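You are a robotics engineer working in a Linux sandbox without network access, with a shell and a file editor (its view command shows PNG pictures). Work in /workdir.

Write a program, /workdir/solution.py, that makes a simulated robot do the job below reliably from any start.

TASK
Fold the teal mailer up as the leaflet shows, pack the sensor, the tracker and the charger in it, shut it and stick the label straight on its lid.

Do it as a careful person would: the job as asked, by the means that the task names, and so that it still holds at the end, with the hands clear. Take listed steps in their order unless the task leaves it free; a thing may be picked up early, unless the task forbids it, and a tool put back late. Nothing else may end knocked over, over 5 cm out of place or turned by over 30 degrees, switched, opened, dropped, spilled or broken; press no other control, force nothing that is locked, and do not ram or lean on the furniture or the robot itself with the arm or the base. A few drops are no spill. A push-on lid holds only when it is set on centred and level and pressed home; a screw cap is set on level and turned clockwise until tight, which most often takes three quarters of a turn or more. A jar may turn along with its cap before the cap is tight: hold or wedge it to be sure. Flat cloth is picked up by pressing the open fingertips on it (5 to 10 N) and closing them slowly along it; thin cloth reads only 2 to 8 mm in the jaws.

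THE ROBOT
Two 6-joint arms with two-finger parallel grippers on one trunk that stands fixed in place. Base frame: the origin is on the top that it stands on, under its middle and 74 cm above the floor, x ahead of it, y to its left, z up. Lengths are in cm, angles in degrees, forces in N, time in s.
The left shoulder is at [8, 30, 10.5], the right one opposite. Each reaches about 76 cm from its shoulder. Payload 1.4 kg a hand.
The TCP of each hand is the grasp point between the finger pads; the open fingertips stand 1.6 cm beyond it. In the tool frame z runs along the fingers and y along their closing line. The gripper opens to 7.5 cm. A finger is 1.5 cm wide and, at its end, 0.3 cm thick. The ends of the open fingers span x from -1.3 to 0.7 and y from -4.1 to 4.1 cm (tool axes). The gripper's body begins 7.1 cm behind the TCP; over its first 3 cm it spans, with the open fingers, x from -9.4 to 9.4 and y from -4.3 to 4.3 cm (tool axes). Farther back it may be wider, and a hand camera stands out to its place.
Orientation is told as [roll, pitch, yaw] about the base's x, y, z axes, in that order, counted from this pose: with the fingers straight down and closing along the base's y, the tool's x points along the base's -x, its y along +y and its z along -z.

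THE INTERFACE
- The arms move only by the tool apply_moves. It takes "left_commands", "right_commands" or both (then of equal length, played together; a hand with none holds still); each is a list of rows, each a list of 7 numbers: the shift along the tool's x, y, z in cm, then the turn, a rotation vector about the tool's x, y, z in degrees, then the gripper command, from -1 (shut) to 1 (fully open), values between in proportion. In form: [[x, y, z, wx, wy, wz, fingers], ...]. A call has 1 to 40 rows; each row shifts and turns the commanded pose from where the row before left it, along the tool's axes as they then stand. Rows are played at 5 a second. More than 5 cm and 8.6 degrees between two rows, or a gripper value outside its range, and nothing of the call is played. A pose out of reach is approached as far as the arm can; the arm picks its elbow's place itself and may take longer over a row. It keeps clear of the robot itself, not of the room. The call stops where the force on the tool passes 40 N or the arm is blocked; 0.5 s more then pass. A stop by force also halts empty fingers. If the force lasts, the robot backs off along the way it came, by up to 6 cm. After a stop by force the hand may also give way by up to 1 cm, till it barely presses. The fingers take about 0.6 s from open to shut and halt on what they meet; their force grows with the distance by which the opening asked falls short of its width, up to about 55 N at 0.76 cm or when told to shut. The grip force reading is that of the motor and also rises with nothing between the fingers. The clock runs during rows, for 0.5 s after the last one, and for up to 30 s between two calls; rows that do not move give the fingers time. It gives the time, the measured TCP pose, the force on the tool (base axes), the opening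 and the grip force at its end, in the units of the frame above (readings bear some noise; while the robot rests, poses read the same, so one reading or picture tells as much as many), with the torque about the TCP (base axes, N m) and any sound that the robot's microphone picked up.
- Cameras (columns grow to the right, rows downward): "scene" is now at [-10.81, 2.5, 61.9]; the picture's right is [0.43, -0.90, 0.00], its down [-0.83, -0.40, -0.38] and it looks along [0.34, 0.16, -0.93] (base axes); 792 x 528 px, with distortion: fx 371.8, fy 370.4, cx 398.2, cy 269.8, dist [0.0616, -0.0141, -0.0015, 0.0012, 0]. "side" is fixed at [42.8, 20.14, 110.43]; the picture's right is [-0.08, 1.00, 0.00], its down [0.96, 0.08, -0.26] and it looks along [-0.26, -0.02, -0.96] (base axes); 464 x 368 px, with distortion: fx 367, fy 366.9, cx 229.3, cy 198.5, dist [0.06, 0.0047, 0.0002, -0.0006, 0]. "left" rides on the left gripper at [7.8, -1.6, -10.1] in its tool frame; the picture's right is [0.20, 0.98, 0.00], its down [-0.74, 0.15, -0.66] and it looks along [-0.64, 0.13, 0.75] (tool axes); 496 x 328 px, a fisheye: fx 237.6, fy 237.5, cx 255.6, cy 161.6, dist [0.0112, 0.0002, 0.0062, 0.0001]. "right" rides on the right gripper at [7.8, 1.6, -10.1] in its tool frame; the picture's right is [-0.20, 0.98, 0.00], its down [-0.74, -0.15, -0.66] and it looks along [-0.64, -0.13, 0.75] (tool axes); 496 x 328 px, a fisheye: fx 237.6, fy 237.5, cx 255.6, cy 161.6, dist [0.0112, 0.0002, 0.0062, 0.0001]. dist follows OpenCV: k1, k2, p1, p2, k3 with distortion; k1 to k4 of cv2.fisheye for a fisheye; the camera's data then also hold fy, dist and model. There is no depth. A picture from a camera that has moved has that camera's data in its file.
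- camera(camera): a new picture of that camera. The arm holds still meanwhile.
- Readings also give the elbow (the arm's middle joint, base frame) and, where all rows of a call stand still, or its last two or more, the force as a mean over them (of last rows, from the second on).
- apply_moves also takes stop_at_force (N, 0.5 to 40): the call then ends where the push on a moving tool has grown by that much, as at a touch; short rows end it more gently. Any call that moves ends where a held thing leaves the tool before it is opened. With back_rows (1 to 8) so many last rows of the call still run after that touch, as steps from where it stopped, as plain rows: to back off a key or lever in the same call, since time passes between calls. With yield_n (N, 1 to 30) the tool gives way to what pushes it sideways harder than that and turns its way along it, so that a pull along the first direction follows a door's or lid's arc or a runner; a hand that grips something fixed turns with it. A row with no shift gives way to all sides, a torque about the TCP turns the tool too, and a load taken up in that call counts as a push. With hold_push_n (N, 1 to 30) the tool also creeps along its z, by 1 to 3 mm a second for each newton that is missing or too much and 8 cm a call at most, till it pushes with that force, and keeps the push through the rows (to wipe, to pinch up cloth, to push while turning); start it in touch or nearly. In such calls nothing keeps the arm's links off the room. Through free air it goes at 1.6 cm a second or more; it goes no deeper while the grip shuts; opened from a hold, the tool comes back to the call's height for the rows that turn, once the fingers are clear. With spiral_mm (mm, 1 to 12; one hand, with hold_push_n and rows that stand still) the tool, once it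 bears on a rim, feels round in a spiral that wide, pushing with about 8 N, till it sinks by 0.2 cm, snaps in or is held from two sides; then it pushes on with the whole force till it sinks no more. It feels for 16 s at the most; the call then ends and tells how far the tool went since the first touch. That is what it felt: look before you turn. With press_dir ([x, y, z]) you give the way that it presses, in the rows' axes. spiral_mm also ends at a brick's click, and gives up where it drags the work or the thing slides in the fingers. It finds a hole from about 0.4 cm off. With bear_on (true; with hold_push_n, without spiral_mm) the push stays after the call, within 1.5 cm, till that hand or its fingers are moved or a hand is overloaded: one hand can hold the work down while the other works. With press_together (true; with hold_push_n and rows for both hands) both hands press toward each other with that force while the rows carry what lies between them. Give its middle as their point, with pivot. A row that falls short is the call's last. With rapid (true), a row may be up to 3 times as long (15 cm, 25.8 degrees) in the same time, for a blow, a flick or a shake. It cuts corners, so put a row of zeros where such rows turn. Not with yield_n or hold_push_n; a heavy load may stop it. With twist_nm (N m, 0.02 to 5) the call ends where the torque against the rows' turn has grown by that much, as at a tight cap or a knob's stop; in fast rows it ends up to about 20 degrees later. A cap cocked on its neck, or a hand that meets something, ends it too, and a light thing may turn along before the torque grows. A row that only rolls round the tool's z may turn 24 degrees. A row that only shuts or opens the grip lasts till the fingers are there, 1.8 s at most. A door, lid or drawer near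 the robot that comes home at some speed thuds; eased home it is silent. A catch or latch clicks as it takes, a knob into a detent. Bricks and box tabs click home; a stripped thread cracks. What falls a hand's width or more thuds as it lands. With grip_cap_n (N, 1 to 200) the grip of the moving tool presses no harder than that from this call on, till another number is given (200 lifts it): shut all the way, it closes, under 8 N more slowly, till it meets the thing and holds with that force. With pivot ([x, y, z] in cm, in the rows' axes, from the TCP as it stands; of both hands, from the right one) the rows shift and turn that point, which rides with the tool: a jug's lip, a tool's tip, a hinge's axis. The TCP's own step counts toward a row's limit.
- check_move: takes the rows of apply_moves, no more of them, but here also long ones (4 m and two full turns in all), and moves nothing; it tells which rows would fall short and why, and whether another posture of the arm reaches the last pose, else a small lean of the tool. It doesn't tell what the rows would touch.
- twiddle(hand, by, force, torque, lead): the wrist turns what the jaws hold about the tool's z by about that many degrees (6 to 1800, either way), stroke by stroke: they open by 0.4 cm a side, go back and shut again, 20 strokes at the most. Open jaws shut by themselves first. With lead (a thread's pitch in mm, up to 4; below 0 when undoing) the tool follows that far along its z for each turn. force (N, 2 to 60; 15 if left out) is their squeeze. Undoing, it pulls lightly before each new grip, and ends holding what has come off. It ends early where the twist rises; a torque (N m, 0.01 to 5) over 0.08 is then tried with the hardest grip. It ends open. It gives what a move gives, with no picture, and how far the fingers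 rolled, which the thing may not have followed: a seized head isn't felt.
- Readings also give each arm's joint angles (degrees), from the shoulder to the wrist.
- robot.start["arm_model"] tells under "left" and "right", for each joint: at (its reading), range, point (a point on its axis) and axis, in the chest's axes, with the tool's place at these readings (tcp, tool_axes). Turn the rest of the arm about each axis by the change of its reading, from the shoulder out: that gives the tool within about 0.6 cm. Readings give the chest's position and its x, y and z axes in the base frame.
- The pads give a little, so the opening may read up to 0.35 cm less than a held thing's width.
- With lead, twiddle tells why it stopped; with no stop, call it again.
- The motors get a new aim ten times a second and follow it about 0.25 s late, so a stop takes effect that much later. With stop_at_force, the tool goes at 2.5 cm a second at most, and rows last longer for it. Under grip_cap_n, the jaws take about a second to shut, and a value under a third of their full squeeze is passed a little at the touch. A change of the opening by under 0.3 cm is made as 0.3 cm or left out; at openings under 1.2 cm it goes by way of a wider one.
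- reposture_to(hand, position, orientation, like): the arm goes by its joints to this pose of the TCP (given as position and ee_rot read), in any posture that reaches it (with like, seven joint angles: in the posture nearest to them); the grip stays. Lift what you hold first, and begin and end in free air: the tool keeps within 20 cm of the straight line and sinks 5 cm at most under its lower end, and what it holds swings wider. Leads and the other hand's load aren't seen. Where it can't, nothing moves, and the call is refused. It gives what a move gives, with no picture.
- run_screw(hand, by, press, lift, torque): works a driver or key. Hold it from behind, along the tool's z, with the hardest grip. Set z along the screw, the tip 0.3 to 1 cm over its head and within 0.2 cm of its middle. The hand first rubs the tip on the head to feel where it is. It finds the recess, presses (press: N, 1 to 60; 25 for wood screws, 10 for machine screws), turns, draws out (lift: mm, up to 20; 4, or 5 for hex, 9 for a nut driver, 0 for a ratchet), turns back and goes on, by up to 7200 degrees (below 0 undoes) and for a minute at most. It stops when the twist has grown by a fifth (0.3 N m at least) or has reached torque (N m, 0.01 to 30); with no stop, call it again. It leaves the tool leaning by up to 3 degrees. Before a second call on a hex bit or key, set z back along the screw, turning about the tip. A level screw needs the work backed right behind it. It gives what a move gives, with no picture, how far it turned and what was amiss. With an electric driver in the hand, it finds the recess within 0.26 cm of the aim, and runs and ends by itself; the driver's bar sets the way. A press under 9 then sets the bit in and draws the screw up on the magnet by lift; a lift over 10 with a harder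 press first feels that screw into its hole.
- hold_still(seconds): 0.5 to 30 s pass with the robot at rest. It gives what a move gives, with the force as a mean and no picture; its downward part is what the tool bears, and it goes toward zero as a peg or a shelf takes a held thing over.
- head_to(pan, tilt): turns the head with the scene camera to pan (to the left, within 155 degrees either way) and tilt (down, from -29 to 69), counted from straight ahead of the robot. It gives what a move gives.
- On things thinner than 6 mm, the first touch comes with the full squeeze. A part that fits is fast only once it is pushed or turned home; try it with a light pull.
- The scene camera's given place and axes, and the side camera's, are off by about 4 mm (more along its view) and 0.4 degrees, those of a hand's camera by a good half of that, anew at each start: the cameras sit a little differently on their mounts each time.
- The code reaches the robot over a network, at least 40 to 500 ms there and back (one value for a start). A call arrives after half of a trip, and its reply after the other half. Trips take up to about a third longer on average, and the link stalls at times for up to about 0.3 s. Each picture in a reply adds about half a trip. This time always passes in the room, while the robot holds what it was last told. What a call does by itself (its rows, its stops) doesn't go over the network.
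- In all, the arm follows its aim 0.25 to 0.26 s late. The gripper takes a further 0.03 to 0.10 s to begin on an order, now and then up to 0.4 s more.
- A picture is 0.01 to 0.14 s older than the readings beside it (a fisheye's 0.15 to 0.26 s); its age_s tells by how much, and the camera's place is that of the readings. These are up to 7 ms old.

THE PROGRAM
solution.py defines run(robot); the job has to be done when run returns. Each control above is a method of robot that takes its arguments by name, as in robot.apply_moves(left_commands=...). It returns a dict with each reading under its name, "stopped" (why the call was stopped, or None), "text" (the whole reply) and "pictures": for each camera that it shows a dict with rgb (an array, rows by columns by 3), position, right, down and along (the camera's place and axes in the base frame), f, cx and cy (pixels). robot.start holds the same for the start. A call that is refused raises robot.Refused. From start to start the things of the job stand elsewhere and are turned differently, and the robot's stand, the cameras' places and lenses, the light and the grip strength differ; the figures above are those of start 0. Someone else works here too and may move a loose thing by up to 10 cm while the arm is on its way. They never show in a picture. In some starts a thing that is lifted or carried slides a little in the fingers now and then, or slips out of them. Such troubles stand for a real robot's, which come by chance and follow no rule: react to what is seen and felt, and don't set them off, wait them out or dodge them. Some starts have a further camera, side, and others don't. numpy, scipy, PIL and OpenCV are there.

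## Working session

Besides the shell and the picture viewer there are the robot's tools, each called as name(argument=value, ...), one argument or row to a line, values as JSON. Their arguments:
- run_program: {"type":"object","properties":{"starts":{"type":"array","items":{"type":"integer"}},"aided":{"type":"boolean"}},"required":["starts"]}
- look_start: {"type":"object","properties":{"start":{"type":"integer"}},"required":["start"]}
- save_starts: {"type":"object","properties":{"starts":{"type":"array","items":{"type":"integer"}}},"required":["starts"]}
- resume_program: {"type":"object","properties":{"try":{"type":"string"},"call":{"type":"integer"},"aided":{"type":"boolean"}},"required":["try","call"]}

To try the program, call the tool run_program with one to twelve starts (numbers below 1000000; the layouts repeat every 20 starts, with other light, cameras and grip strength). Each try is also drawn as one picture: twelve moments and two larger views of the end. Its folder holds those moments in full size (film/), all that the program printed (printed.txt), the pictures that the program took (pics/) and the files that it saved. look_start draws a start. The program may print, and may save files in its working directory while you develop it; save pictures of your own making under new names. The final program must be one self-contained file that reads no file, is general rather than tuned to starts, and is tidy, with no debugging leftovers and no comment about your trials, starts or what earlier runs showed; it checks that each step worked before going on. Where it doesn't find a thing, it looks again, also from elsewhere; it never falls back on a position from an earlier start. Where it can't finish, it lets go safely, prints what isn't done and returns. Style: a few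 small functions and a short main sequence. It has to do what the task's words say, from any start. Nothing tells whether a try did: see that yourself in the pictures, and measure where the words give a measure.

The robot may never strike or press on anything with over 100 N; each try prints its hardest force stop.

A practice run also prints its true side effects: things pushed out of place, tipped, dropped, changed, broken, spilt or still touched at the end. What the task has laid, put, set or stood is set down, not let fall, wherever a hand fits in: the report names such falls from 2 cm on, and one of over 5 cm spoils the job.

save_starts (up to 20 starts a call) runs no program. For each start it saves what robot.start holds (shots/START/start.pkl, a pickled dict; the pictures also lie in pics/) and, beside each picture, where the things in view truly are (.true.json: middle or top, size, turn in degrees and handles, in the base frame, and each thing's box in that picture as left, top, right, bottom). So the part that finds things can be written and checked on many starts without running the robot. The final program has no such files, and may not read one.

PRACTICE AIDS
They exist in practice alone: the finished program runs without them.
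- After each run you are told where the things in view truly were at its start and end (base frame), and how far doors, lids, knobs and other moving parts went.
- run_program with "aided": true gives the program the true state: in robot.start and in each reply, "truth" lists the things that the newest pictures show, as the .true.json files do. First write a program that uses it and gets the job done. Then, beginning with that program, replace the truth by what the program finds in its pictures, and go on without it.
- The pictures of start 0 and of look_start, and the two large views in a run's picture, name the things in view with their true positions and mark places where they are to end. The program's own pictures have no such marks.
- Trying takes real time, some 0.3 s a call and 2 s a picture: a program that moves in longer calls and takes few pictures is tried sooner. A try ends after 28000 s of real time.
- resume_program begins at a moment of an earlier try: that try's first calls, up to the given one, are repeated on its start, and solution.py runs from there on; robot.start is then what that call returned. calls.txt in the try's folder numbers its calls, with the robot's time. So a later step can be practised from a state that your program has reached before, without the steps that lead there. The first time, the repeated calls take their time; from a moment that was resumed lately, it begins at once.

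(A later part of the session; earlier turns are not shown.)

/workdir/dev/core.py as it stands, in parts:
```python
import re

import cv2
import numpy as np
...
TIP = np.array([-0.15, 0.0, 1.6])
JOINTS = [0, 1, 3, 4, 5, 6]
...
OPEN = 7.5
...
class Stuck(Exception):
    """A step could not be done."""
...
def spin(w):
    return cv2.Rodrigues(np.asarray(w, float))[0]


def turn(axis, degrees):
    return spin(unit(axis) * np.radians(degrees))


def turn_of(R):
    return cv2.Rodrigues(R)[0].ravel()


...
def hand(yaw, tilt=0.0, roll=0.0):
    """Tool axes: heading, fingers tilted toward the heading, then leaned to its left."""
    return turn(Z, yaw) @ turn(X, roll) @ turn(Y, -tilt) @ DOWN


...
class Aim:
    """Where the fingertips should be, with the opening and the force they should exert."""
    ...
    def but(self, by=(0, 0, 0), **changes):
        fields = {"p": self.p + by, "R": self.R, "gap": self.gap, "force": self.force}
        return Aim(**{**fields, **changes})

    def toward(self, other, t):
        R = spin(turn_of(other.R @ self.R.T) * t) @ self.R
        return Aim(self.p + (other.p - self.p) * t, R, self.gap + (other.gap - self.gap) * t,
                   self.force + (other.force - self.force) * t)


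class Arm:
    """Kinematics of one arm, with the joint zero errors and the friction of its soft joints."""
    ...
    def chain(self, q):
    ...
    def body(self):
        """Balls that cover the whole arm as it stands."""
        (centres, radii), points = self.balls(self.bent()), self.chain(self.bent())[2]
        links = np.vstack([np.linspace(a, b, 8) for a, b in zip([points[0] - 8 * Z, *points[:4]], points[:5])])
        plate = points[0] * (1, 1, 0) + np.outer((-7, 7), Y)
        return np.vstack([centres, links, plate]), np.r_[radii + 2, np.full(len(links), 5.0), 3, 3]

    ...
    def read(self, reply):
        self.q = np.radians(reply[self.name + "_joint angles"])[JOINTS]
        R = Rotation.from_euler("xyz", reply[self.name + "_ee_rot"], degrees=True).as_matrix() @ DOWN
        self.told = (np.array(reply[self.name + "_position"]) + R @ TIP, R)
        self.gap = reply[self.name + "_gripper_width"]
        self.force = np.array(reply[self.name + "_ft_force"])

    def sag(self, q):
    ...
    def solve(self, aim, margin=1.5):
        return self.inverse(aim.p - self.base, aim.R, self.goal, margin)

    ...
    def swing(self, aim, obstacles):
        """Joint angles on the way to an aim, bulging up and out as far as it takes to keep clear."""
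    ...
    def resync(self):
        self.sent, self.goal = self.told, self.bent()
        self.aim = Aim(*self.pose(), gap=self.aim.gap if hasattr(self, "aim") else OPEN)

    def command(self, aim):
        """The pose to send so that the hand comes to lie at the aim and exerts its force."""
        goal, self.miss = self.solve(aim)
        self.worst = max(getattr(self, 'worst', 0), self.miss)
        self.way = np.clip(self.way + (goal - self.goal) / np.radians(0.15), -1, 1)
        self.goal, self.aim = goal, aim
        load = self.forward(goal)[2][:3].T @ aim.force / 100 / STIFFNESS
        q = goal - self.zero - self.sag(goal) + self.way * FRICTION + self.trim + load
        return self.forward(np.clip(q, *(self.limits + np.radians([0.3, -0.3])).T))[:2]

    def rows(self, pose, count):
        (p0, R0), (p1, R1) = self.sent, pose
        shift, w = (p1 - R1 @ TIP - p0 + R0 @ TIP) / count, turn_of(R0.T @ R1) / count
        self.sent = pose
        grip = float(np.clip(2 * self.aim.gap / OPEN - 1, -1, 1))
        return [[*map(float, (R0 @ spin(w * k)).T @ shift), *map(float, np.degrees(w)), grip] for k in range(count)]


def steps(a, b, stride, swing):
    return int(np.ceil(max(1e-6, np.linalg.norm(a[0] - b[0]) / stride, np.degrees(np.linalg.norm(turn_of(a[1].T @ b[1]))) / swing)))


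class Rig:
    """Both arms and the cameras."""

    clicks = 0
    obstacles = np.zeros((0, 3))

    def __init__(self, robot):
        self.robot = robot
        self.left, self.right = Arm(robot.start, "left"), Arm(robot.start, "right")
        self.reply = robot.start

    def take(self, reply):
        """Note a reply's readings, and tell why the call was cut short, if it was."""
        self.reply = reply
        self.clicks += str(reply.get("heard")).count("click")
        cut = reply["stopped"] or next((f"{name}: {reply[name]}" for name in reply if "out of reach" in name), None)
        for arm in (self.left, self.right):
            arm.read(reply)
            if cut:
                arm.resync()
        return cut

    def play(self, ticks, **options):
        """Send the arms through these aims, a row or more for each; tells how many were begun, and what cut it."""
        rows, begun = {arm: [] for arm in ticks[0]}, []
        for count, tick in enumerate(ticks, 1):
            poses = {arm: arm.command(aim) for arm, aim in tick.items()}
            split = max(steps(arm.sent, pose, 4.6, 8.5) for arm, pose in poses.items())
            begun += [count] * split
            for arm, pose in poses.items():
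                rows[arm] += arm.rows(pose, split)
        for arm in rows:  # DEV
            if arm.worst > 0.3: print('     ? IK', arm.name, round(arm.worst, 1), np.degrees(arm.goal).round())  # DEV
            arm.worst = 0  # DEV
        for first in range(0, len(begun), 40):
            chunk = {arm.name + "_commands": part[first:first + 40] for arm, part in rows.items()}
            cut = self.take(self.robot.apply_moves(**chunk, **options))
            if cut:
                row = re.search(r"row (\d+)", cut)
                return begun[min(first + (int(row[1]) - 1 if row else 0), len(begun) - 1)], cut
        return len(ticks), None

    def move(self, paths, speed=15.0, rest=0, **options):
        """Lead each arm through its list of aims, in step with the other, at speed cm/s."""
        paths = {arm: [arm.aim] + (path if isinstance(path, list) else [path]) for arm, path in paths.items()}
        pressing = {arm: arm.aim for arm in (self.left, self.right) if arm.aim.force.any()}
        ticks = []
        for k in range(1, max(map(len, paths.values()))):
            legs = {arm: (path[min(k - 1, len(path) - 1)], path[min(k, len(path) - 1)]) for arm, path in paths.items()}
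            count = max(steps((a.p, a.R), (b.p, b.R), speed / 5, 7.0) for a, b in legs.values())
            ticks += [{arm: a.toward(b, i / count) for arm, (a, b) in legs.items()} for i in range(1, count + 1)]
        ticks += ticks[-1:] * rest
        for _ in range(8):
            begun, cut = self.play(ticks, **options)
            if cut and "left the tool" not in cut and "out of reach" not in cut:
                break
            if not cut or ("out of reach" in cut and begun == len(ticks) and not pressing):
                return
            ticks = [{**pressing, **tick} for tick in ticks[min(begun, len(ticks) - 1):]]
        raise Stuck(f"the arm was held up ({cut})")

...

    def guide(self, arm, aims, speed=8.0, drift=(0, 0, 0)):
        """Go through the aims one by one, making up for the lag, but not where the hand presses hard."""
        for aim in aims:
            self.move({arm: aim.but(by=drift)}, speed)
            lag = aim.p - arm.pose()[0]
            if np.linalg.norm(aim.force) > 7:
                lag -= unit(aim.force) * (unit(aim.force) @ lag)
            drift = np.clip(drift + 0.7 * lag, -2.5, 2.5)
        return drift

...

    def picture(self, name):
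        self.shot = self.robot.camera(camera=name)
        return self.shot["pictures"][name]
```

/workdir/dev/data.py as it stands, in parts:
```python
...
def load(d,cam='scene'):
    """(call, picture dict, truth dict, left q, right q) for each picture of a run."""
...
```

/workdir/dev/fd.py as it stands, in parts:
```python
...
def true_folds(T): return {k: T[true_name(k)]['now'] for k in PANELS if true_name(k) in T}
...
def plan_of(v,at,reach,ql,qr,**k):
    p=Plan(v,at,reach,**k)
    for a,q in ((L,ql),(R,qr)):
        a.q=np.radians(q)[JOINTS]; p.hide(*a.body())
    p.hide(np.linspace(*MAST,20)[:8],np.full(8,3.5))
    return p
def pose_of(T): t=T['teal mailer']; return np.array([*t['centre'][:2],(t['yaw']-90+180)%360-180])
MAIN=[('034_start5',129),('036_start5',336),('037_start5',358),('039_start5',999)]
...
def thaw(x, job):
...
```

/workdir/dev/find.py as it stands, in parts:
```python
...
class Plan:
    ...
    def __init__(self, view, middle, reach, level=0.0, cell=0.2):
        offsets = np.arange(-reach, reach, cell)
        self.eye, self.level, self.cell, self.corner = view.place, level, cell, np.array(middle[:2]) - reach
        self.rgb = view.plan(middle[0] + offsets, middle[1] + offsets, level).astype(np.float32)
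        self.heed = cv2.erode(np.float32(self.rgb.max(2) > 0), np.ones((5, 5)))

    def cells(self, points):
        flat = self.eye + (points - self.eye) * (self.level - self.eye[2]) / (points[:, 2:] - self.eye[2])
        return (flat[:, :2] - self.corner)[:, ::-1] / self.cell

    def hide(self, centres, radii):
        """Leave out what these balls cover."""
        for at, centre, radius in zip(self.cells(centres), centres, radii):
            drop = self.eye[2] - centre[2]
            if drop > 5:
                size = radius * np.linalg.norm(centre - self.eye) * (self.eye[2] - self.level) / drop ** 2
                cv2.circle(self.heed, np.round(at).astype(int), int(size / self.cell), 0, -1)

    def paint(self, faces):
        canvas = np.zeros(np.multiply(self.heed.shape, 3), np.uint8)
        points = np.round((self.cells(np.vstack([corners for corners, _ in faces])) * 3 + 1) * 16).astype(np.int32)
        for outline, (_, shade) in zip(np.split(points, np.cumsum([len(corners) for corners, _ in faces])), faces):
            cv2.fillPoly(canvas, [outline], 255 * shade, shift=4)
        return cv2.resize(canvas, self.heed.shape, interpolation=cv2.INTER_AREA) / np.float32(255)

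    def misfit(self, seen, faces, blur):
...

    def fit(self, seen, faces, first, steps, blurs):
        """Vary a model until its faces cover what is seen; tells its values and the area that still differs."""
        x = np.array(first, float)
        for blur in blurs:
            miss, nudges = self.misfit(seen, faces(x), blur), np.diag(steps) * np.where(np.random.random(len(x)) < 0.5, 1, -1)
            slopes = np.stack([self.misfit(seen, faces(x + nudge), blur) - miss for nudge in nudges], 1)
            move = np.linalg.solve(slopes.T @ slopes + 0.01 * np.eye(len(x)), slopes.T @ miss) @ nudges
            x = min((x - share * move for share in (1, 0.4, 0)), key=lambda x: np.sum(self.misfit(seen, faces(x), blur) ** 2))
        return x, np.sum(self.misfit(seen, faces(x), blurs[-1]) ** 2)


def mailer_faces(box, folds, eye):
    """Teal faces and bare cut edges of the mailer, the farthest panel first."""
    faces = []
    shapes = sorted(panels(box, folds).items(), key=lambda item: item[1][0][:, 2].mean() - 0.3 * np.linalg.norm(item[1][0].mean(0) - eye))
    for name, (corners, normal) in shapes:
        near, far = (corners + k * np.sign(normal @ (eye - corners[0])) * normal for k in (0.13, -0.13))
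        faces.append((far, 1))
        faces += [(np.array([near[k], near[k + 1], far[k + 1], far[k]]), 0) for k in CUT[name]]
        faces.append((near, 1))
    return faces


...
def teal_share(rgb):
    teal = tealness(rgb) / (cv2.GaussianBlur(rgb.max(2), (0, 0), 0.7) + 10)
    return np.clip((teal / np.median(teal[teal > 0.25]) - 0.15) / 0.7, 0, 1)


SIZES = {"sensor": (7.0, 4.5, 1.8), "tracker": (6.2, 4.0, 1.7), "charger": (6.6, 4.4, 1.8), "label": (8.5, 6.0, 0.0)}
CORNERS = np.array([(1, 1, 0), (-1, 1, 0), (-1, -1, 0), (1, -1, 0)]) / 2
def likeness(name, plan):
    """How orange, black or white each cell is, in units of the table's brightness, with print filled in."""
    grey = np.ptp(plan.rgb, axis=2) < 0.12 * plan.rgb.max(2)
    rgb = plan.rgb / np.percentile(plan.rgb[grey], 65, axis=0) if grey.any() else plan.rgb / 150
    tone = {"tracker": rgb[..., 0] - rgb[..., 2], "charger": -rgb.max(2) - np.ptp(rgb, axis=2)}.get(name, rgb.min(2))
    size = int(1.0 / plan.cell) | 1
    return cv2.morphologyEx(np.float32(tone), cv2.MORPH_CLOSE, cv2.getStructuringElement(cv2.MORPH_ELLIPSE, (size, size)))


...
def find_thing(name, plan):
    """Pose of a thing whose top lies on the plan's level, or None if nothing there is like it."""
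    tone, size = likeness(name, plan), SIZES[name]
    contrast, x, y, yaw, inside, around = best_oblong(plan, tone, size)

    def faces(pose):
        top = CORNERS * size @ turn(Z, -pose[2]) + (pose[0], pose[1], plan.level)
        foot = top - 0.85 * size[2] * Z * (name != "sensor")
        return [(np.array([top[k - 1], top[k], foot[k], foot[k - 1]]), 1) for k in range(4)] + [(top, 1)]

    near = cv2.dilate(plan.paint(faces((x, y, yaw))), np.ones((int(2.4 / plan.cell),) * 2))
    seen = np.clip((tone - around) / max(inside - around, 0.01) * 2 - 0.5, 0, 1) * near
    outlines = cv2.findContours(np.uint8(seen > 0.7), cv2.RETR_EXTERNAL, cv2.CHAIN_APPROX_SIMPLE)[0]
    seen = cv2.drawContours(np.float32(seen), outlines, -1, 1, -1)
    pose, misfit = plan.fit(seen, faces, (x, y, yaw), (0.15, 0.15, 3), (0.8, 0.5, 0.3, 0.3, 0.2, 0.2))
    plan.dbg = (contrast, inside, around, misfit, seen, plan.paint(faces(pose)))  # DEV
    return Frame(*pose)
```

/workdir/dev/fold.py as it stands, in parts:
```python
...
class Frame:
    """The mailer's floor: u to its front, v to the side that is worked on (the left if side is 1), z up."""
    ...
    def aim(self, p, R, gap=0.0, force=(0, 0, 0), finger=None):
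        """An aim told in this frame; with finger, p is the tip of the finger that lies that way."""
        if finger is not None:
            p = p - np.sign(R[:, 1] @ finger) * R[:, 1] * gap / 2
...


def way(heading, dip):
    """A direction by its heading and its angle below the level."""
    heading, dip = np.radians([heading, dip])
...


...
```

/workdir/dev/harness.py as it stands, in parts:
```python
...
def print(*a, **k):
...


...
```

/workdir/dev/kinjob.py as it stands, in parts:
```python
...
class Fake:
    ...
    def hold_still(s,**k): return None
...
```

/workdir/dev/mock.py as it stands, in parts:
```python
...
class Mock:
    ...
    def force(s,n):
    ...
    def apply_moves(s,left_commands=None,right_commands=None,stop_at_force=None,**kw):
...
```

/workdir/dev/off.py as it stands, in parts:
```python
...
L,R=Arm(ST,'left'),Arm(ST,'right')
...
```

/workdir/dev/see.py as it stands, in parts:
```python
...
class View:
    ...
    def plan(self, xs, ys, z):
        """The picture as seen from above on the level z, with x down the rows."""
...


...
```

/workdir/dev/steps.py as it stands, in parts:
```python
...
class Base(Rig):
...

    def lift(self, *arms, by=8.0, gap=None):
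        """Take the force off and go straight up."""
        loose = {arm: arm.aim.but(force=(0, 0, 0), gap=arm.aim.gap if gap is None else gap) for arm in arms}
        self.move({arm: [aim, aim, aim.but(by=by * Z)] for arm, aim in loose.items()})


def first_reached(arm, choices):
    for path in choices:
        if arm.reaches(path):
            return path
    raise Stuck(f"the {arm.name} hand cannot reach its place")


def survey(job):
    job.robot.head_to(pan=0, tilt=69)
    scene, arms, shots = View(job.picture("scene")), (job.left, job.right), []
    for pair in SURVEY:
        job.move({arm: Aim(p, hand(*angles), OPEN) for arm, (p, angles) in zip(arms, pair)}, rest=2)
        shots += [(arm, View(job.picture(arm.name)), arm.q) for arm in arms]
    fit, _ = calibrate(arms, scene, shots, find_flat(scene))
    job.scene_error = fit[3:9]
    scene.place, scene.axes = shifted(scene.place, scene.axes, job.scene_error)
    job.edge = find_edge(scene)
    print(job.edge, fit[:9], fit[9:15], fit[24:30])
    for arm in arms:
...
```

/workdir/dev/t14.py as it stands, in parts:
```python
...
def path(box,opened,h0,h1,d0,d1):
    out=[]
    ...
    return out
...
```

View /workdir/view/a.png

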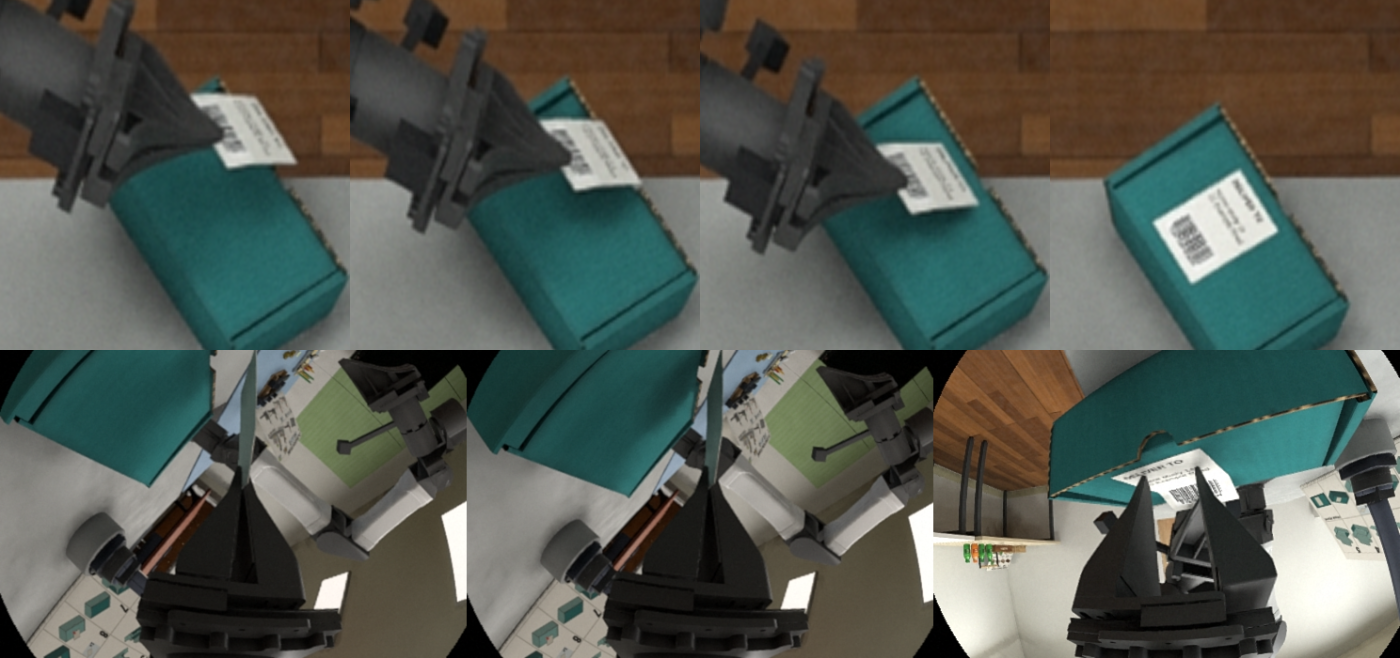

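```bash
cd /workdir/dev; mkdir -p old; cp core.py steps.py lid.py pack.py label.py exp.py harness.py find.py kinjob.py old/; python3 - <<'E'
s=open('core.py').read()
a=s.index("    def rows(self, pose, count):"); b=s.index("def steps(a, b")
s=s[:a]+'''    def row(self, pose, share):
        """The row that takes the command by this share of its way to the pose."""
        (p0, R0), (p1, R1) = self.sent, pose
        shift, w = (p1 - R1 @ TIP - p0 + R0 @ TIP) * share, turn_of(R0.T @ R1) * share
        self.sent = p0 + shift + R0 @ (spin(w) @ TIP - TIP), R0 @ spin(w)
        return np.r_[R0.T @ shift, np.degrees(w), np.clip(2 * self.aim.gap / OPEN - 1, -1, 1)].tolist()


'''+s[b:]
a=s.index("class Rig:"); b=s.index("    def move(self, paths")
s=s[:a]+'''class Rig:
    """Both arms and their motion."""

    def __init__(self, robot):
        self.robot, self.clicks, self.obstacles = robot, 0, np.zeros((0, 3))
        self.arms = self.left, self.right = Arm(robot.start, "left"), Arm(robot.start, "right")

    def note(self, reply):
        """Take in a reply's readings, and tell why the call was cut short, if it was."""
        self.clicks += str(reply.get("heard")).count("click")
        short = " ".join(f"{name}: {reply[name]}" for name in reply if "out of reach" in name)
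        for arm in self.arms:
            arm.read(reply)
            if reply["stopped"] or f"{arm.name} hand" in short:
                arm.resync()
        return reply["stopped"] or short

    def wait(self, seconds):
        self.note(self.robot.hold_still(seconds=seconds))

    def play(self, ticks):
        """Send the arms through these aims, a row or more for each; tells how many were begun, and what cut it."""
        rows = []
        for count, tick in enumerate(ticks, 1):
            poses = {arm: arm.command(aim) for arm, aim in tick.items()}
            for left in range(max(steps(arm.sent, pose, 4.6, 8.5) for arm, pose in poses.items()), 0, -1):
                rows.append((count, {arm: (arm.row(pose, 1 / left), arm.sent, arm.goal, arm.aim) for arm, pose in poses.items()}))
        for arm in ticks[0]:  # DEV
            if arm.worst > 0.3: print('     ? IK', arm.name, round(arm.worst, 1), np.degrees(arm.goal).round())  # DEV
            arm.worst = 0  # DEV
        for first in range(0, len(rows), 40):
            chunk = rows[first:first + 40]
            reply = self.robot.apply_moves(**{f"{arm.name}_commands": [row[arm][0] for _, row in chunk] for arm in ticks[0]})
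            last = re.search(r"row (\\d+)", reply["stopped"] or " ".join(reply[name] for name in reply if "out of reach" in name))
            begun, states = chunk[min(int(last[1]), len(chunk)) - 1 if last else -1]
            for arm, state in states.items():
                _, arm.sent, arm.goal, arm.aim = state
            cut = self.note(reply)
            if cut:
                return begun, cut
        return len(ticks), None

'''+s[b:]
a=s.index("    def move(self, paths"); b=s.index("    def guide(self")
s=s[:a]+'''    def move(self, paths, speed=15.0, rest=0):
        """Lead each arm through its list of aims, in step with the other, at speed cm/s."""
        paths = {arm: [arm.aim] + (path if isinstance(path, list) else [path]) for arm, path in paths.items()}
        pressing = {arm: arm.aim for arm in self.arms if arm.aim.force.any()}
        ticks = []
        for k in range(1, max(map(len, paths.values()))):
            legs = {arm: (path[min(k - 1, len(path) - 1)], path[min(k, len(path) - 1)]) for arm, path in paths.items()}
            count = max(steps((a.p, a.R), (b.p, b.R), speed / 5, 7.0) for a, b in legs.values())
            ticks += [{arm: a.toward(b, i / count) for arm, (a, b) in legs.items()} for i in range(1, count + 1)]
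        ticks += ticks[-1:] * rest
        for cuts in range(9):
            begun, cut = self.play(ticks)
            if not cut or ("out of reach" in cut and begun == len(ticks)):
                return
            if "left the tool" not in cut and "out of reach" not in cut:
                break
            ticks = [{**pressing, **tick} for tick in ticks[min(begun + cuts // 3, len(ticks) - 1):]]
        raise Stuck(f"the arm was held up ({cut})")

    def travel(self, aims, rest=0):
        """Swing the arms by their joints to these aims."""
        swings = {arm: arm.swing(aim, self.obstacles) for arm, aim in aims.items()}
        self.move({arm: [Aim(p + arm.base, R, aims[arm].gap) for p, R, _ in map(arm.forward, qs)] for arm, qs in swings.items()}, 20, rest)

'''+s[b:]
a=s.index("    def picture(self, name)")
s=s[:a]+'''    def lift(self, *arms, by=8.0, gap=None):
        """Take the force off and go straight up."""
        loose = {arm: arm.aim.but(force=(0, 0, 0), gap=arm.aim.gap if gap is None else gap) for arm in arms}
        self.move({arm: [aim, aim, aim.but(by=by * Z)] for arm, aim in loose.items()})

    def aside(self, *arms):
        """Take the hands out of the way and out of the picture."""
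        aims = {arm: Aim((33, 34 * arm.side, 13), hand(0, 10), arm.aim.gap) for arm in arms or self.arms}
        aims = {arm: aim for arm, aim in aims.items() if np.linalg.norm(arm.aim.p - aim.p) > 1}
        if aims:
            self.travel(aims)

    def let_go(self):
        """Set down what a hand carries, loosen the grips and draw back from the work."""
        for arm in self.arms:
            here = Aim(*arm.pose(), arm.aim.gap)
            if arm.gap > arm.aim.gap + 3:
                here = here.but(p=(*here.p[:2], 0.7))
            loose = here.but(gap=min(OPEN, arm.gap + 2))
            back = loose.but(by=-3 * loose.R[:, 2])
            if here.p[2] < 12.5 or arm.aim.force.any():
                with suppress(Stuck):
                    self.move({arm: [here, loose, loose, loose, back, back.but(by=max(2, 10 - back.p[2]) * Z)]}, speed=8)
'''
s=s.replace("import re\n","import re\nfrom contextlib import suppress\n",1)
s=s.replace("np.r_[radii + 2, np.full(len(links), 5.0), 3, 3]","np.r_[radii, np.full(len(links), 4.5), 3, 3]")
s=s.replace("        self.worst = max(getattr(self, 'worst', 0), self.miss)\n","        self.worst = max(getattr(self, 'worst', 0), self.solve(aim)[1])  # DEV\n").replace("goal, self.miss = self.solve(aim)","goal, _ = self.solve(aim)")
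s=s.replace("        self.force = np.array(reply[self.name + \"_ft_force\"])\n","        self.force = np.array(reply[self.name + \"_ft_force\"])  # DEV\n")
open('core.py','w').write(s)

s=open('find.py').read()
a=s.index("    def hide(self"); b=s.index("    def paint(self")
s=s[:a]+'''    def hide(self, centres, radii):
        """Leave out what these balls cover."""
        for at, centre, radius in zip(self.cells(centres), centres, radii):
            drop, far = self.eye[2] - centre[2], np.linalg.norm(centre - self.eye)
            if drop > 5 and far > 18:
                size = radius * (self.eye[2] - self.level) / drop * np.sqrt(far / drop)
                cv2.circle(self.heed, np.round(at).astype(int), int(size / self.cell), 0, -1)

    def hide_dark(self):
        """Leave out the dark grey of the hands."""
        soft = cv2.GaussianBlur(self.rgb, (0, 0), 1)
        dark = (soft.max(2) < 0.6 * self.table.max()) & (np.ptp(soft, axis=2) < 0.25 * soft.max(2))
        self.heed *= 1 - cv2.dilate(cv2.erode(np.float32(dark), np.ones((3, 3))), np.ones((7, 7)))

'''+s[b:]
s=s.replace('''        self.heed = cv2.erode(np.float32(self.rgb.max(2) > 0), np.ones((5, 5)))
''','''        self.heed = cv2.erode(np.float32(self.rgb.max(2) > 0), np.ones((5, 5)))
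        grey = view.rgb[np.ptp(view.rgb, axis=2) < 0.12 * view.rgb.max(2)]
        self.table = np.median(grey[grey.max(1) > 0.75 * np.percentile(grey.max(1), 80)], 0)
''')
a=s.index("    def fit(self"); b=s.index("def mailer_faces")
s=s[:a]+'''    def cost(self, seen, faces, blur=0.2):
        return np.sum(self.misfit(seen, faces, blur) ** 2)

    def fit(self, seen, faces, first, steps, blurs):
        """Vary a model's values until its faces cover what is seen; those that do not show stay as they were."""
        x = first = np.array(first, float)
        for turn_by, blur in enumerate(blurs):
            def misses(x):
                return np.r_[self.misfit(seen, faces(x), blur), 0.06 * (x - first) / steps]

            miss, nudges = misses(x), np.diag(steps) * (-1) ** turn_by
            slopes = np.stack([misses(x + nudge) - miss for nudge in nudges], 1)
            move = np.linalg.solve(slopes.T @ slopes + 0.005 * np.eye(len(x)), slopes.T @ miss) @ nudges
            x = min((x - share * move for share in (1, 0.4, 0)), key=lambda x: np.sum(misses(x) ** 2))
        return x


'''+s[b:]
a=s.index("SIZES = {")
s=s[:a]+'''def find_mailer(plan, box, folds, loose):
    """Pose of the mailer and angles of its loose creases, starting from what they should be, or None."""
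    seen, steps = teal_share(plan.rgb), np.r_[0.2, 0.2, 1, np.full(len(loose), 3)]

    def faces(x):
        return mailer_faces(Frame(*x[:3]), {**folds, **dict(zip(loose, x[3:]))}, plan.eye)

    def centred(x):
        (a, b) = (np.argwhere(mask * plan.heed > 0.5).mean(0) for mask in (seen, plan.paint(faces(x))))
        return np.r_[x[:2] + (a - b) * plan.cell, x[2:]]

    def wrong(x):
        painted = plan.paint(faces(x))
        inner = cv2.erode(painted, np.ones((9, 9)))
        return plan.cost(np.maximum(seen, inner), faces(x), 0.4)

    if np.sum(seen * plan.heed) * plan.cell ** 2 < 60:
        return None
    x = first = np.r_[box.x, box.y, box.yaw, [folds[name] for name in loose]]
    fits = []
    for attempt in range(4):
        if attempt == 2:
            x = min((centred(first + np.eye(len(x))[2] * by) for by in range(-120, 121, 10)), key=lambda x: plan.cost(seen, faces(x), 1.0))
        for along in np.eye(len(x))[3:] if attempt % 2 else ():
            x = min((x + by * along for by in range(-130, 101, 10)), key=lambda y: plan.cost(seen, faces(y), 0.4) + 0.01 * np.abs(y - x).sum())
        x = plan.fit(seen, faces, x, steps, (2, 1.5, 1, 1, 0.6, 0.6, 0.4, 0.4, 0.3, 0.3, 0.2, 0.2, 0.2)[4 * (attempt % 2):])
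        fits.append((wrong(x), x))
        if fits[-1][0] < 2.5:
            break
    misfit, x = min(fits, key=lambda fit: fit[0])
    plan.dbg = [round(f[0], 1) for f in fits], seen, plan.paint(faces(x))  # DEV
    return (Frame(*x[:3]), dict(zip(loose, x[3:]))) if misfit < 40 else None


'''+s[a:]
s=s.replace('''    grey = np.ptp(plan.rgb, axis=2) < 0.12 * plan.rgb.max(2)
    rgb = plan.rgb / np.percentile(plan.rgb[grey], 65, axis=0) if grey.any() else plan.rgb / 150
''','''    rgb = plan.rgb / plan.table
''')
a=s.index("    pose, misfit = plan.fit(seen, faces, (x, y, yaw)")
s=s[:a]+'''    pose = plan.fit(seen, faces, (x, y, yaw), (0.15, 0.15, 3), (0.8, 0.5, 0.3, 0.3, 0.2, 0.2))
    plan.dbg = (contrast, inside, around, plan.cost(seen, faces(pose)), seen, plan.paint(faces(pose)))  # DEV
    return Frame(*pose) if contrast > 0.2 and plan.cost(seen, faces(pose)) < 3.5 else None


def find_held_label(plan, tip, yaw, slope):
    """The frame of the label that hangs from the fingertips, with its origin where it would lie flat, or None."""
    seen = np.clip(likeness("label", plan) * 3 - 1.3, 0, 1)

    def faces(x):
        ends = np.array([(x[0], 3, 0), (x[0], -3, 0), (x[0] - 8.5, -3, 0), (x[0] - 8.5, 3, 0)]) + x[1] * Y
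        return [(tip + ends @ (turn(Z, x[2]) @ turn(Y, -x[3])).T, 1)]

    x = plan.fit(seen, faces, (1.4, 0, yaw, slope), (0.2, 0.15, 1.5, 1.5), (1.5, 1, 0.6, 0.4, 0.3, 0.2, 0.2))
    near = cv2.dilate(plan.paint(faces(x)), np.ones((9, 9)))
    plan.dbg = x, plan.cost(seen * near, faces(x)), seen, plan.paint(faces(x))  # DEV
    return x[:3] if plan.cost(seen * near, faces(x)) < 8 else None
'''
open('find.py','w').write(s)
E
cat > f4.py <<'E'
from fd import *
D=chain(MAIN); rng=np.random.default_rng(0); ims=[]; out=[]
for name,n,v,T,ql,qr in D[3:]:
    if n in (486,490):
        p=plan_of(v,(28,-2),14,ql,qr,level=10); p.hide_dark()
        arm=thaw(pickle.load(open(f'/workdir/runs/034_start5/ck_1.pkl','rb'))[2],None)['left']; arm.q=np.radians(ql)[JOINTS]
        print(find_held_label(p,arm.pose()[0],123,36),p.dbg[:2]); ims.append(cv2.resize((np.dstack([p.dbg[3],p.dbg[2],p.dbg[2]*.5+.5*(1-p.heed)])*255).astype(np.uint8)[::-1,::-1],(240,240)))
    if n in(56,59,79,94,104,133,231,266,268,277,304,313,362,372,373,390,406,423,465,479,490,493,496,511,521): continue
    pose=pose_of(T); F=true_folds(T); free=[k for k in F if abs(F[k])>3 and k[0] not in ('outer','top','inner')]
    if F.get(('outer',1),0)>80: free=[k for k in free if k in('lid','tuck') or k[0]=='wing' or (k[1]==-1 and F[('outer',-1)]<80)]
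    if n>460: free=['lid']
    t0=time.time(); p=plan_of(v,pose[:2]+[2,0],34,ql,qr); p.hide_dark()
    big=float(sys.argv[1]); G={k:F[k]+(rng.normal()*8*big if k in free else 0) for k in F}
    r=find_mailer(p,Frame(*(pose+rng.normal(size=3)*[1.5,1.5,5]*big)),G,free)
    if not r: out.append(f'{n} NONE {p.dbg[0]}'); continue
    b,A=r; e=np.array([b.x,b.y,b.yaw])-pose
    out.append(f'{n} {time.time()-t0:.1f}s {[float(x) for x in p.dbg[0]]} {e.round(1)} '+' '.join(f'{short(k)}{A[k]-F[k]:+.0f}' for k in free if abs(A[k]-F[k])>5))
    if n in (140,194,486,503,507,516): ims.append((np.dstack([p.dbg[2],p.dbg[1],p.dbg[1]*.5+.5*(1-p.heed)])*255).astype(np.uint8)[::-1,::-1][50:290,50:290])
print(' | '.join(out))
ims+=[ims[0]*0]*8
cv2.imwrite('/workdir/view/a.png',np.vstack([np.hstack(ims[:4]),np.hstack(ims[4:8])])[...,::-1])
E
sed -i '1a import sys' fd.py; python3 f4.py 3; python3 f4.py 1
```

```text
[  1.16  -1.02 120.53] (array([  1.16,  -1.02, 120.53,  32.36]), np.float32(0.25363764))
[  1.08  -0.86 120.94] (array([  1.08,  -0.86, 120.94,  32.7 ]), np.float32(0.8955706))
42 0.3s [0.8999999761581421] [ 0.1 -0.3  0.6]  | 66 0.3s [1.399999976158142] [ 0.2 -0.4 -0.2]  | 72 0.3s [1.399999976158142] [ 0.1 -0.3  0.6]  | 92 1.1s [160.3000030517578, 114.69999694824219, 1.399999976158142] [ 0.2 -0.3  0.6] frontE--12 | 101 0.4s [2.0] [ 0.2 -0.4  0.2]  | 131 2.3s [5.599999904632568, 5.099999904632568, 2.5, 1.5] [ 0.2 -0.4  0.4]  | 140 1.1s [92.80000305175781, 1.5] [ 0.2 -0.4 -0.1] backE++18 backE--51 | 167 2.3s [78.0999984741211, 4.099999904632568, 70.69999694824219, 69.9000015258789] [ 0.2 -0.4  0.8] front-102 back+190 lid-15 backE++12 frontE-+68 backE-+42 | 194 0.5s [2.299999952316284] [ 0.1 -0.4 -0.3] back+7 lid-10 backE++6 backE-+12 | 228 0.4s [2.200000047683716] [ 0.1 -0.3  0.4] lid+6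 frontE-+50 | 263 0.5s [39.099998474121094, 0.4000000059604645] [ 0.1 -0.3 -0. ]  | 275 0.6s [40.20000076293945, 1.0] [ 0.1 -0.4  0.1]  | 302 0.4s [0.6000000238418579] [ 0.  -0.4 -0.5]  | 311 0.4s [0.800000011920929] [ 0.1 -0.3 -0.2]  | 338 0.4s [1.2000000476837158] [ 0.  -0.2  1. ] wing-+51 | 360 1.7s [57.79999923706055, 35.400001525878906, 59.900001525878906, 43.5] [-1.   0.3 10.1] lid+13 tuck-20 wing+-64 wing-+42 | 369 0.8s [10.5, 0.8999999761581421] [-0.  -0.3  1.1]  | 389 1.7s [4.699999809265137, 5.099999904632568, 64.0999984741211, 66.19999694824219] [ 0.  -0.3  1.2] wing--60 | 405 1.7s [5.5, 4.900000095367432, 5.0, 5.099999904632568] [-0.  -0.2  1.2]  | 420 1.7s [18.299999237060547, 14.0, 38.0, 13.899999618530273] [-0.1 -0.2  1.4] wing-+13 | 461 0.3s [0.699999988079071] [ 0.1 -0.4  0.2]  | 472 0.3s [1.0] [ 0.2 -0.4  1. ]  | 475 0.3s [0.800000011920929] [ 0.2 -0.4  0.6]  | 483 0.4s [1.0] [ 0.2 -0.4  0.7]  | 486 1.1s [3.9000000953674316, 4.0, 3.9000000953674316, 3.799999952316284] [-0.7 -0.1  7.7] lid+15 | 499 0.3s [0.4000000059604645] [ 0.1 -0.3  1.2]  | 503 0.3s [0.5] [ 0.3 -0.6 -0.5]  | 507 0.3s [0.4000000059604645] [ 0.1 -0.4  2.1]  | 516 0.3s [0.5] [ 0.2 -0.5  0.3]  | 524 0.3s [0.8999999761581421] [ 0.1 -0.4  0.5] 
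[  1.16  -1.02 120.53] (array([  1.16,  -1.02, 120.53,  32.36]), np.float32(0.25363764))
[  1.08  -0.86 120.94] (array([  1.08,  -0.86, 120.94,  32.7 ]), np.float32(0.8955706))
42 0.3s [0.8999999761581421] [ 0.1 -0.3  0.6]  | 66 0.3s [1.399999976158142] [ 0.2 -0.4 -0.2]  | 72 0.3s [1.399999976158142] [ 0.1 -0.3  0.6]  | 92 0.4s [1.399999976158142] [ 0.1 -0.4  0.6] frontE--13 | 101 0.4s [2.0] [ 0.2 -0.4  0. ]  | 131 0.5s [1.5] [ 0.2 -0.4  0.4]  | 140 0.5s [1.600000023841858] [ 0.2 -0.4 -0.2] back+5 lid-10 | 167 1.2s [72.69999694824219, 1.2000000476837158] [ 0.2 -0.4  0.6]  | 194 0.6s [1.5] [ 0.2 -0.3 -0.2] lid-6 | 228 0.4s [1.899999976158142] [ 0.2 -0.3  0.3] lid+6 frontE-+7 | 263 0.6s [32.900001525878906, 0.5] [ 0.  -0.3  0. ]  | 275 0.3s [1.0] [ 0.1 -0.4  0. ]  | 302 0.3s [0.699999988079071] [ 0.1 -0.4 -0.5]  | 311 0.3s [0.800000011920929] [ 0.1 -0.3 -0.2]  | 338 0.4s [0.800000011920929] [ 0.1 -0.2  0.8]  | 360 0.4s [0.8999999761581421] [ 0.  -0.2  0.3]  | 369 0.4s [0.8999999761581421] [-0.  -0.3  1. ]  | 389 1.6s [4.5, 4.5, 4.900000095367432, 4.900000095367432] [ 0.  -0.3  1.1]  | 405 1.7s [4.800000190734863, 4.5, 4.900000095367432, 4.900000095367432] [ 0.  -0.3  1.1]  | 420 1.7s [14.399999618530273, 14.399999618530273, 14.5, 14.800000190734863] [ 0.  -0.2  1.3] wing-+17 | 461 0.3s [0.800000011920929] [ 0.1 -0.4  0.4]  | 472 0.3s [1.0] [ 0.2 -0.4  1. ]  | 475 0.3s [0.800000011920929] [ 0.2 -0.4  0.4]  | 483 0.3s [1.0] [ 0.2 -0.4  0.5]  | 486 1.1s [3.5, 3.5, 3.5, 3.5] [-0.9 -0.1  7.7]  | 499 0.3s [0.5] [ 0.1 -0.3  1.3]  | 503 0.3s [0.30000001192092896] [ 0.2 -0.5  1.1]  | 507 0.3s [0.30000001192092896] [ 0.1 -0.5  1.3]  | 516 0.3s [0.5] [ 0.2 -0.5  0.5]  | 524 0.3s [0.800000011920929] [ 0.1 -0.4  0.6] lid+5
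```

```bash
cd /workdir/dev; python3 - <<'E'
s=open('find.py').read()
a=s.index("def find_mailer"); b=s.index("SIZES = {")
s=s[:a]+'''def find_mailer(plan, box, folds, loose):
    """Pose of the mailer and angles of its loose creases, starting from what they should be, or None."""
    seen, steps = teal_share(plan.rgb), np.r_[0.2, 0.2, 1, np.full(len(loose), 3)]
    first = np.r_[box.x, box.y, box.yaw, [folds[name] for name in loose]]

    def faces(x):
        return mailer_faces(Frame(*x[:3]), {**folds, **dict(zip(loose, x[3:]))}, plan.eye)

    def wrong(x):
        return plan.cost(np.maximum(seen, cv2.erode(plan.paint(faces(x)), np.ones((9, 9)))), faces(x), 0.4)

    def centred(yaw):
        x = np.r_[first[:2], yaw, first[3:]]
        there, here = (np.argwhere(mask * plan.heed > 0.5).mean(0) for mask in (seen, plan.paint(faces(x))))
        return np.r_[x[:2] + (there - here) * plan.cell, x[2:]]

    def refolded(x):
        for k, name in [*enumerate(loose, 3)] * 2:
            angles = [x[k], *range(-80 if name == "lid" or "ear" in name[0] else 0, 125, 8)]
            x = min((np.r_[x[:k], angle, x[k + 1:]] for angle in angles), key=lambda x: plan.cost(seen, faces(x), 0.4) + 0.02 * abs(x[k] - first[k]))
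        return x

    if np.sum(seen * plan.heed) * plan.cell ** 2 < 60:
        return None
    fits = []
    for guess in (lambda: first, lambda: refolded(first),
                  lambda: min(map(centred, box.yaw + np.arange(-110, 111, 10)), key=lambda x: plan.cost(seen, faces(x), 1.0)),
                  lambda: refolded(min(fits, key=wrong))):
        fits.append(plan.fit(seen, faces, guess(), steps, (1.5, 1, 1, 0.6, 0.6, 0.4, 0.4, 0.3, 0.3, 0.2, 0.2, 0.2)))
        if wrong(fits[-1]) < 2.5:
            break
    x = min(fits, key=wrong)
    plan.dbg = [round(float(wrong(x)), 1) for x in fits], seen, plan.paint(faces(x))  # DEV
    return (Frame(*x[:3]), dict(zip(loose, x[3:]))) if wrong(x) < 40 else None


'''+s[b:]
a=s.index("def find_held_label")
s=s[:a]+'''def find_held_label(plan, tip, yaw, slope):
    """How far the label reaches behind the fingertips, its shift to their left and its heading, or None."""
    seen = np.clip(likeness("label", plan) * 3 - 1.3, 0, 1)

    def faces(x):
        spine = np.cumsum([x[0] * way(0, -slope) + x[1] * Y] + [-1.7 * way(0, -slope - droop * x[3]) for droop in (0, 0.6, 0.9, 1, 1)], 0)
        return [(tip + np.vstack([spine + 3 * Y, spine[::-1] - 3 * Y]) @ turn(Z, -x[2]), 1)]

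    x = plan.fit(seen, faces, (1.4, 0, yaw, 7), (0.3, 0.3, 3, 3), (1.5, 1, 0.6, 0.4, 0.3, 0.2, 0.2))
    near = cv2.dilate(plan.paint(faces(x)), np.ones((9, 9)))
    plan.dbg = x, plan.cost(seen * near, faces(x)), seen, plan.paint(faces(x))  # DEV
    return x[:3] if plan.cost(seen * near, faces(x)) < 8 else None
'''
open('find.py','w').write(s)
s=open('f4.py').read()
s=s.replace("arm.pose()[0],123,36","arm.pose()[0],123,30")
s=s.replace("big=float(sys.argv[1]); G={k:F[k]+(rng.normal()*8*big if k in free else 0) for k in F}","mode=sys.argv[1]; big=3.5 if mode=='pose' else .4; G={k:F[k]+(rng.normal()*4 if k in free else 0) for k in F}\n    if mode=='fold' and free: k=free[rng.integers(len(free))]; G[k]=F[k]+rng.choice([-40,40]); out.append('<'+short(k))")
s=s.replace("{time.time()-t0:.1f}s {[float(x) for x in p.dbg[0]]}","{p.dbg[0]}")
open('f4.py','w').write(s)
E
python3 f4.py pose; python3 f4.py fold | tail -1
```

```text
[  1.01  -1.07 119.91] (array([  1.01,  -1.07, 119.91,   3.79]), np.float32(0.20905106))
[  0.87  -0.9  120.03] (array([  0.87,  -0.9 , 120.03,   4.54]), np.float32(0.80789757))
42 [0.9] [ 0.1 -0.3  0.6]  | 66 [1.3] [ 0.2 -0.4 -0.2]  | 72 [1.4] [ 0.1 -0.4  0.6]  | 92 [285.9, 252.9, 1.4] [ 0.2 -0.3  0.6] frontE--12 | 101 [4.3, 7.6, 2.0] [ 0.2 -0.4  0. ]  | 131 [1.6] [ 0.2 -0.3  0.4]  | 140 [65.2, 19.1, 1.4] [ 0.1 -0.4 -0.2] lid-8 | 167 [242.9, 90.7, 3.3, 2.9] [ 0.2 -0.4  0.7] back+14 lid-19 | 194 [11.8, 87.6, 1.5] [ 0.2 -0.4 -0.3] lid-7 | 228 [57.6, 54.8, 1.8] [ 0.2 -0.3  0.3] lid+6 | 263 [37.8, 39.3, 0.5] [ 0.  -0.3 -0. ]  | 275 [79.0, 171.1, 1.0] [ 0.1 -0.4  0. ]  | 302 [66.9, 55.9, 0.6] [ 0.  -0.4 -0.5]  | 311 [42.0, 45.5, 0.8] [ 0.1 -0.3 -0.1]  | 338 NONE [111.0, 71.0, 48.0, 42.1] | 360 [9.3, 7.7, 0.9] [ 0.  -0.3  0.2]  | 369 [1.5] [ 0.  -0.3  1. ]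 wing--22 | 389 [5.0, 14.4, 4.7, 4.7] [ 0.  -0.3  1. ]  | 405 [48.6, 70.0, 4.5, 4.6] [ 0.  -0.3  1. ]  | 420 [16.5, 26.6, 14.4, 14.5] [-0.  -0.2  1.3] wing-+16 | 461 [0.8] [ 0.1 -0.4  0.2]  | 472 [1.0] [ 0.2 -0.4  0.9]  | 475 [1.3] [ 0.3 -0.4  0.8]  | 483 [0.9] [ 0.2 -0.4  0.5]  | 486 [3.4, 3.4, 3.4, 3.5] [-0.7 -0.   7.8]  | 499 [0.5] [ 0.  -0.3  1.7]  | 503 [0.9] [ 0.4 -0.8 -2.4]  | 507 [0.8] [-0.1 -0.3  3.3] lid+5 | 516 [121.0, 86.5, 0.5] [ 0.3 -0.5  0.7]  | 524 [72.0, 48.9, 0.8] [ 0.1 -0.4  0.6] 
42 [0.9] [ 0.1 -0.3  0.6]  | 66 [1.4] [ 0.2 -0.4 -0.2]  | 72 [1.4] [ 0.1 -0.4  0.7]  | <frontE+ | 92 [1.4] [ 0.2 -0.4  0.5] frontE--14 | <frontE+ | 101 [2.0] [ 0.2 -0.4  0. ]  | <frontE- | 131 [4.2, 1.6] [ 0.2 -0.4  0.4] backE+-5 | <back | 140 [7.6, 0.9] [ 0.2 -0.4 -0.1] backE++7 | <frontE- | 167 [77.4, 1.2] [ 0.3 -0.4  0.7] lid+6 | <backE+ | 194 [1.3] [ 0.2 -0.4 -0.3] backE++39 backE-+8 | <frontE- | 228 [2.0] [ 0.2 -0.3  0.3] lid+6 frontE-+45 backE--6 | <lid | 263 [0.5] [ 0.1 -0.3 -0.1]  | <lid | 275 [152.9, 1.0] [ 0.1 -0.4  0. ]  | <wing- | 302 [0.6] [ 0.1 -0.4 -0.5]  | <lid | 311 [141.3, 0.9] [ 0.1 -0.3 -0.2]  | <lid | 338 [27.6, 0.8] [ 0.1 -0.3  0.8]  | <wing+ | 360 [1.0] [ 0.  -0.3  0.2]  | <wing- | 369 [0.8] [-0.  -0.3  1. ] wing-+40 | <wing- | 389 [5.6, 4.9, 5.1, 4.8] [ 0.  -0.2  1.2]  | <lid | 405 [56.0, 5.0, 58.3, 4.9] [ 0.  -0.2  1.2]  | <lid | 420 [55.3, 14.4, 47.6, 14.6] [ 0.  -0.2  1.4] wing-+18 | <lid | 461 [0.7] [ 0.1 -0.4  0.2] lid+38 | <lid | 472 [1.0] [ 0.2 -0.4  0.6]  | <lid | 475 [0.7] [ 0.1 -0.4  0.2] lid+38 | <lid | 483 [0.8] [ 0.1 -0.4  0.4] lid+38 | <lid | 486 [3.9, 3.9, 4.1, 3.8] [-0.7 -0.   7.7] lid+37 | <lid | 499 [0.5] [ 0.1 -0.3  1.3] lid+37 | <lid | 503 [0.4] [-0.  -0.3  2.8] lid-10 | <lid | 507 [0.4] [ 0.1 -0.4  2.5] lid-8 | <lid | 516 [0.4] [ 0.2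 -0.5  0.4] lid+38 | <lid | 524 [0.9] [ 0.1 -0.4  0.3] 
```

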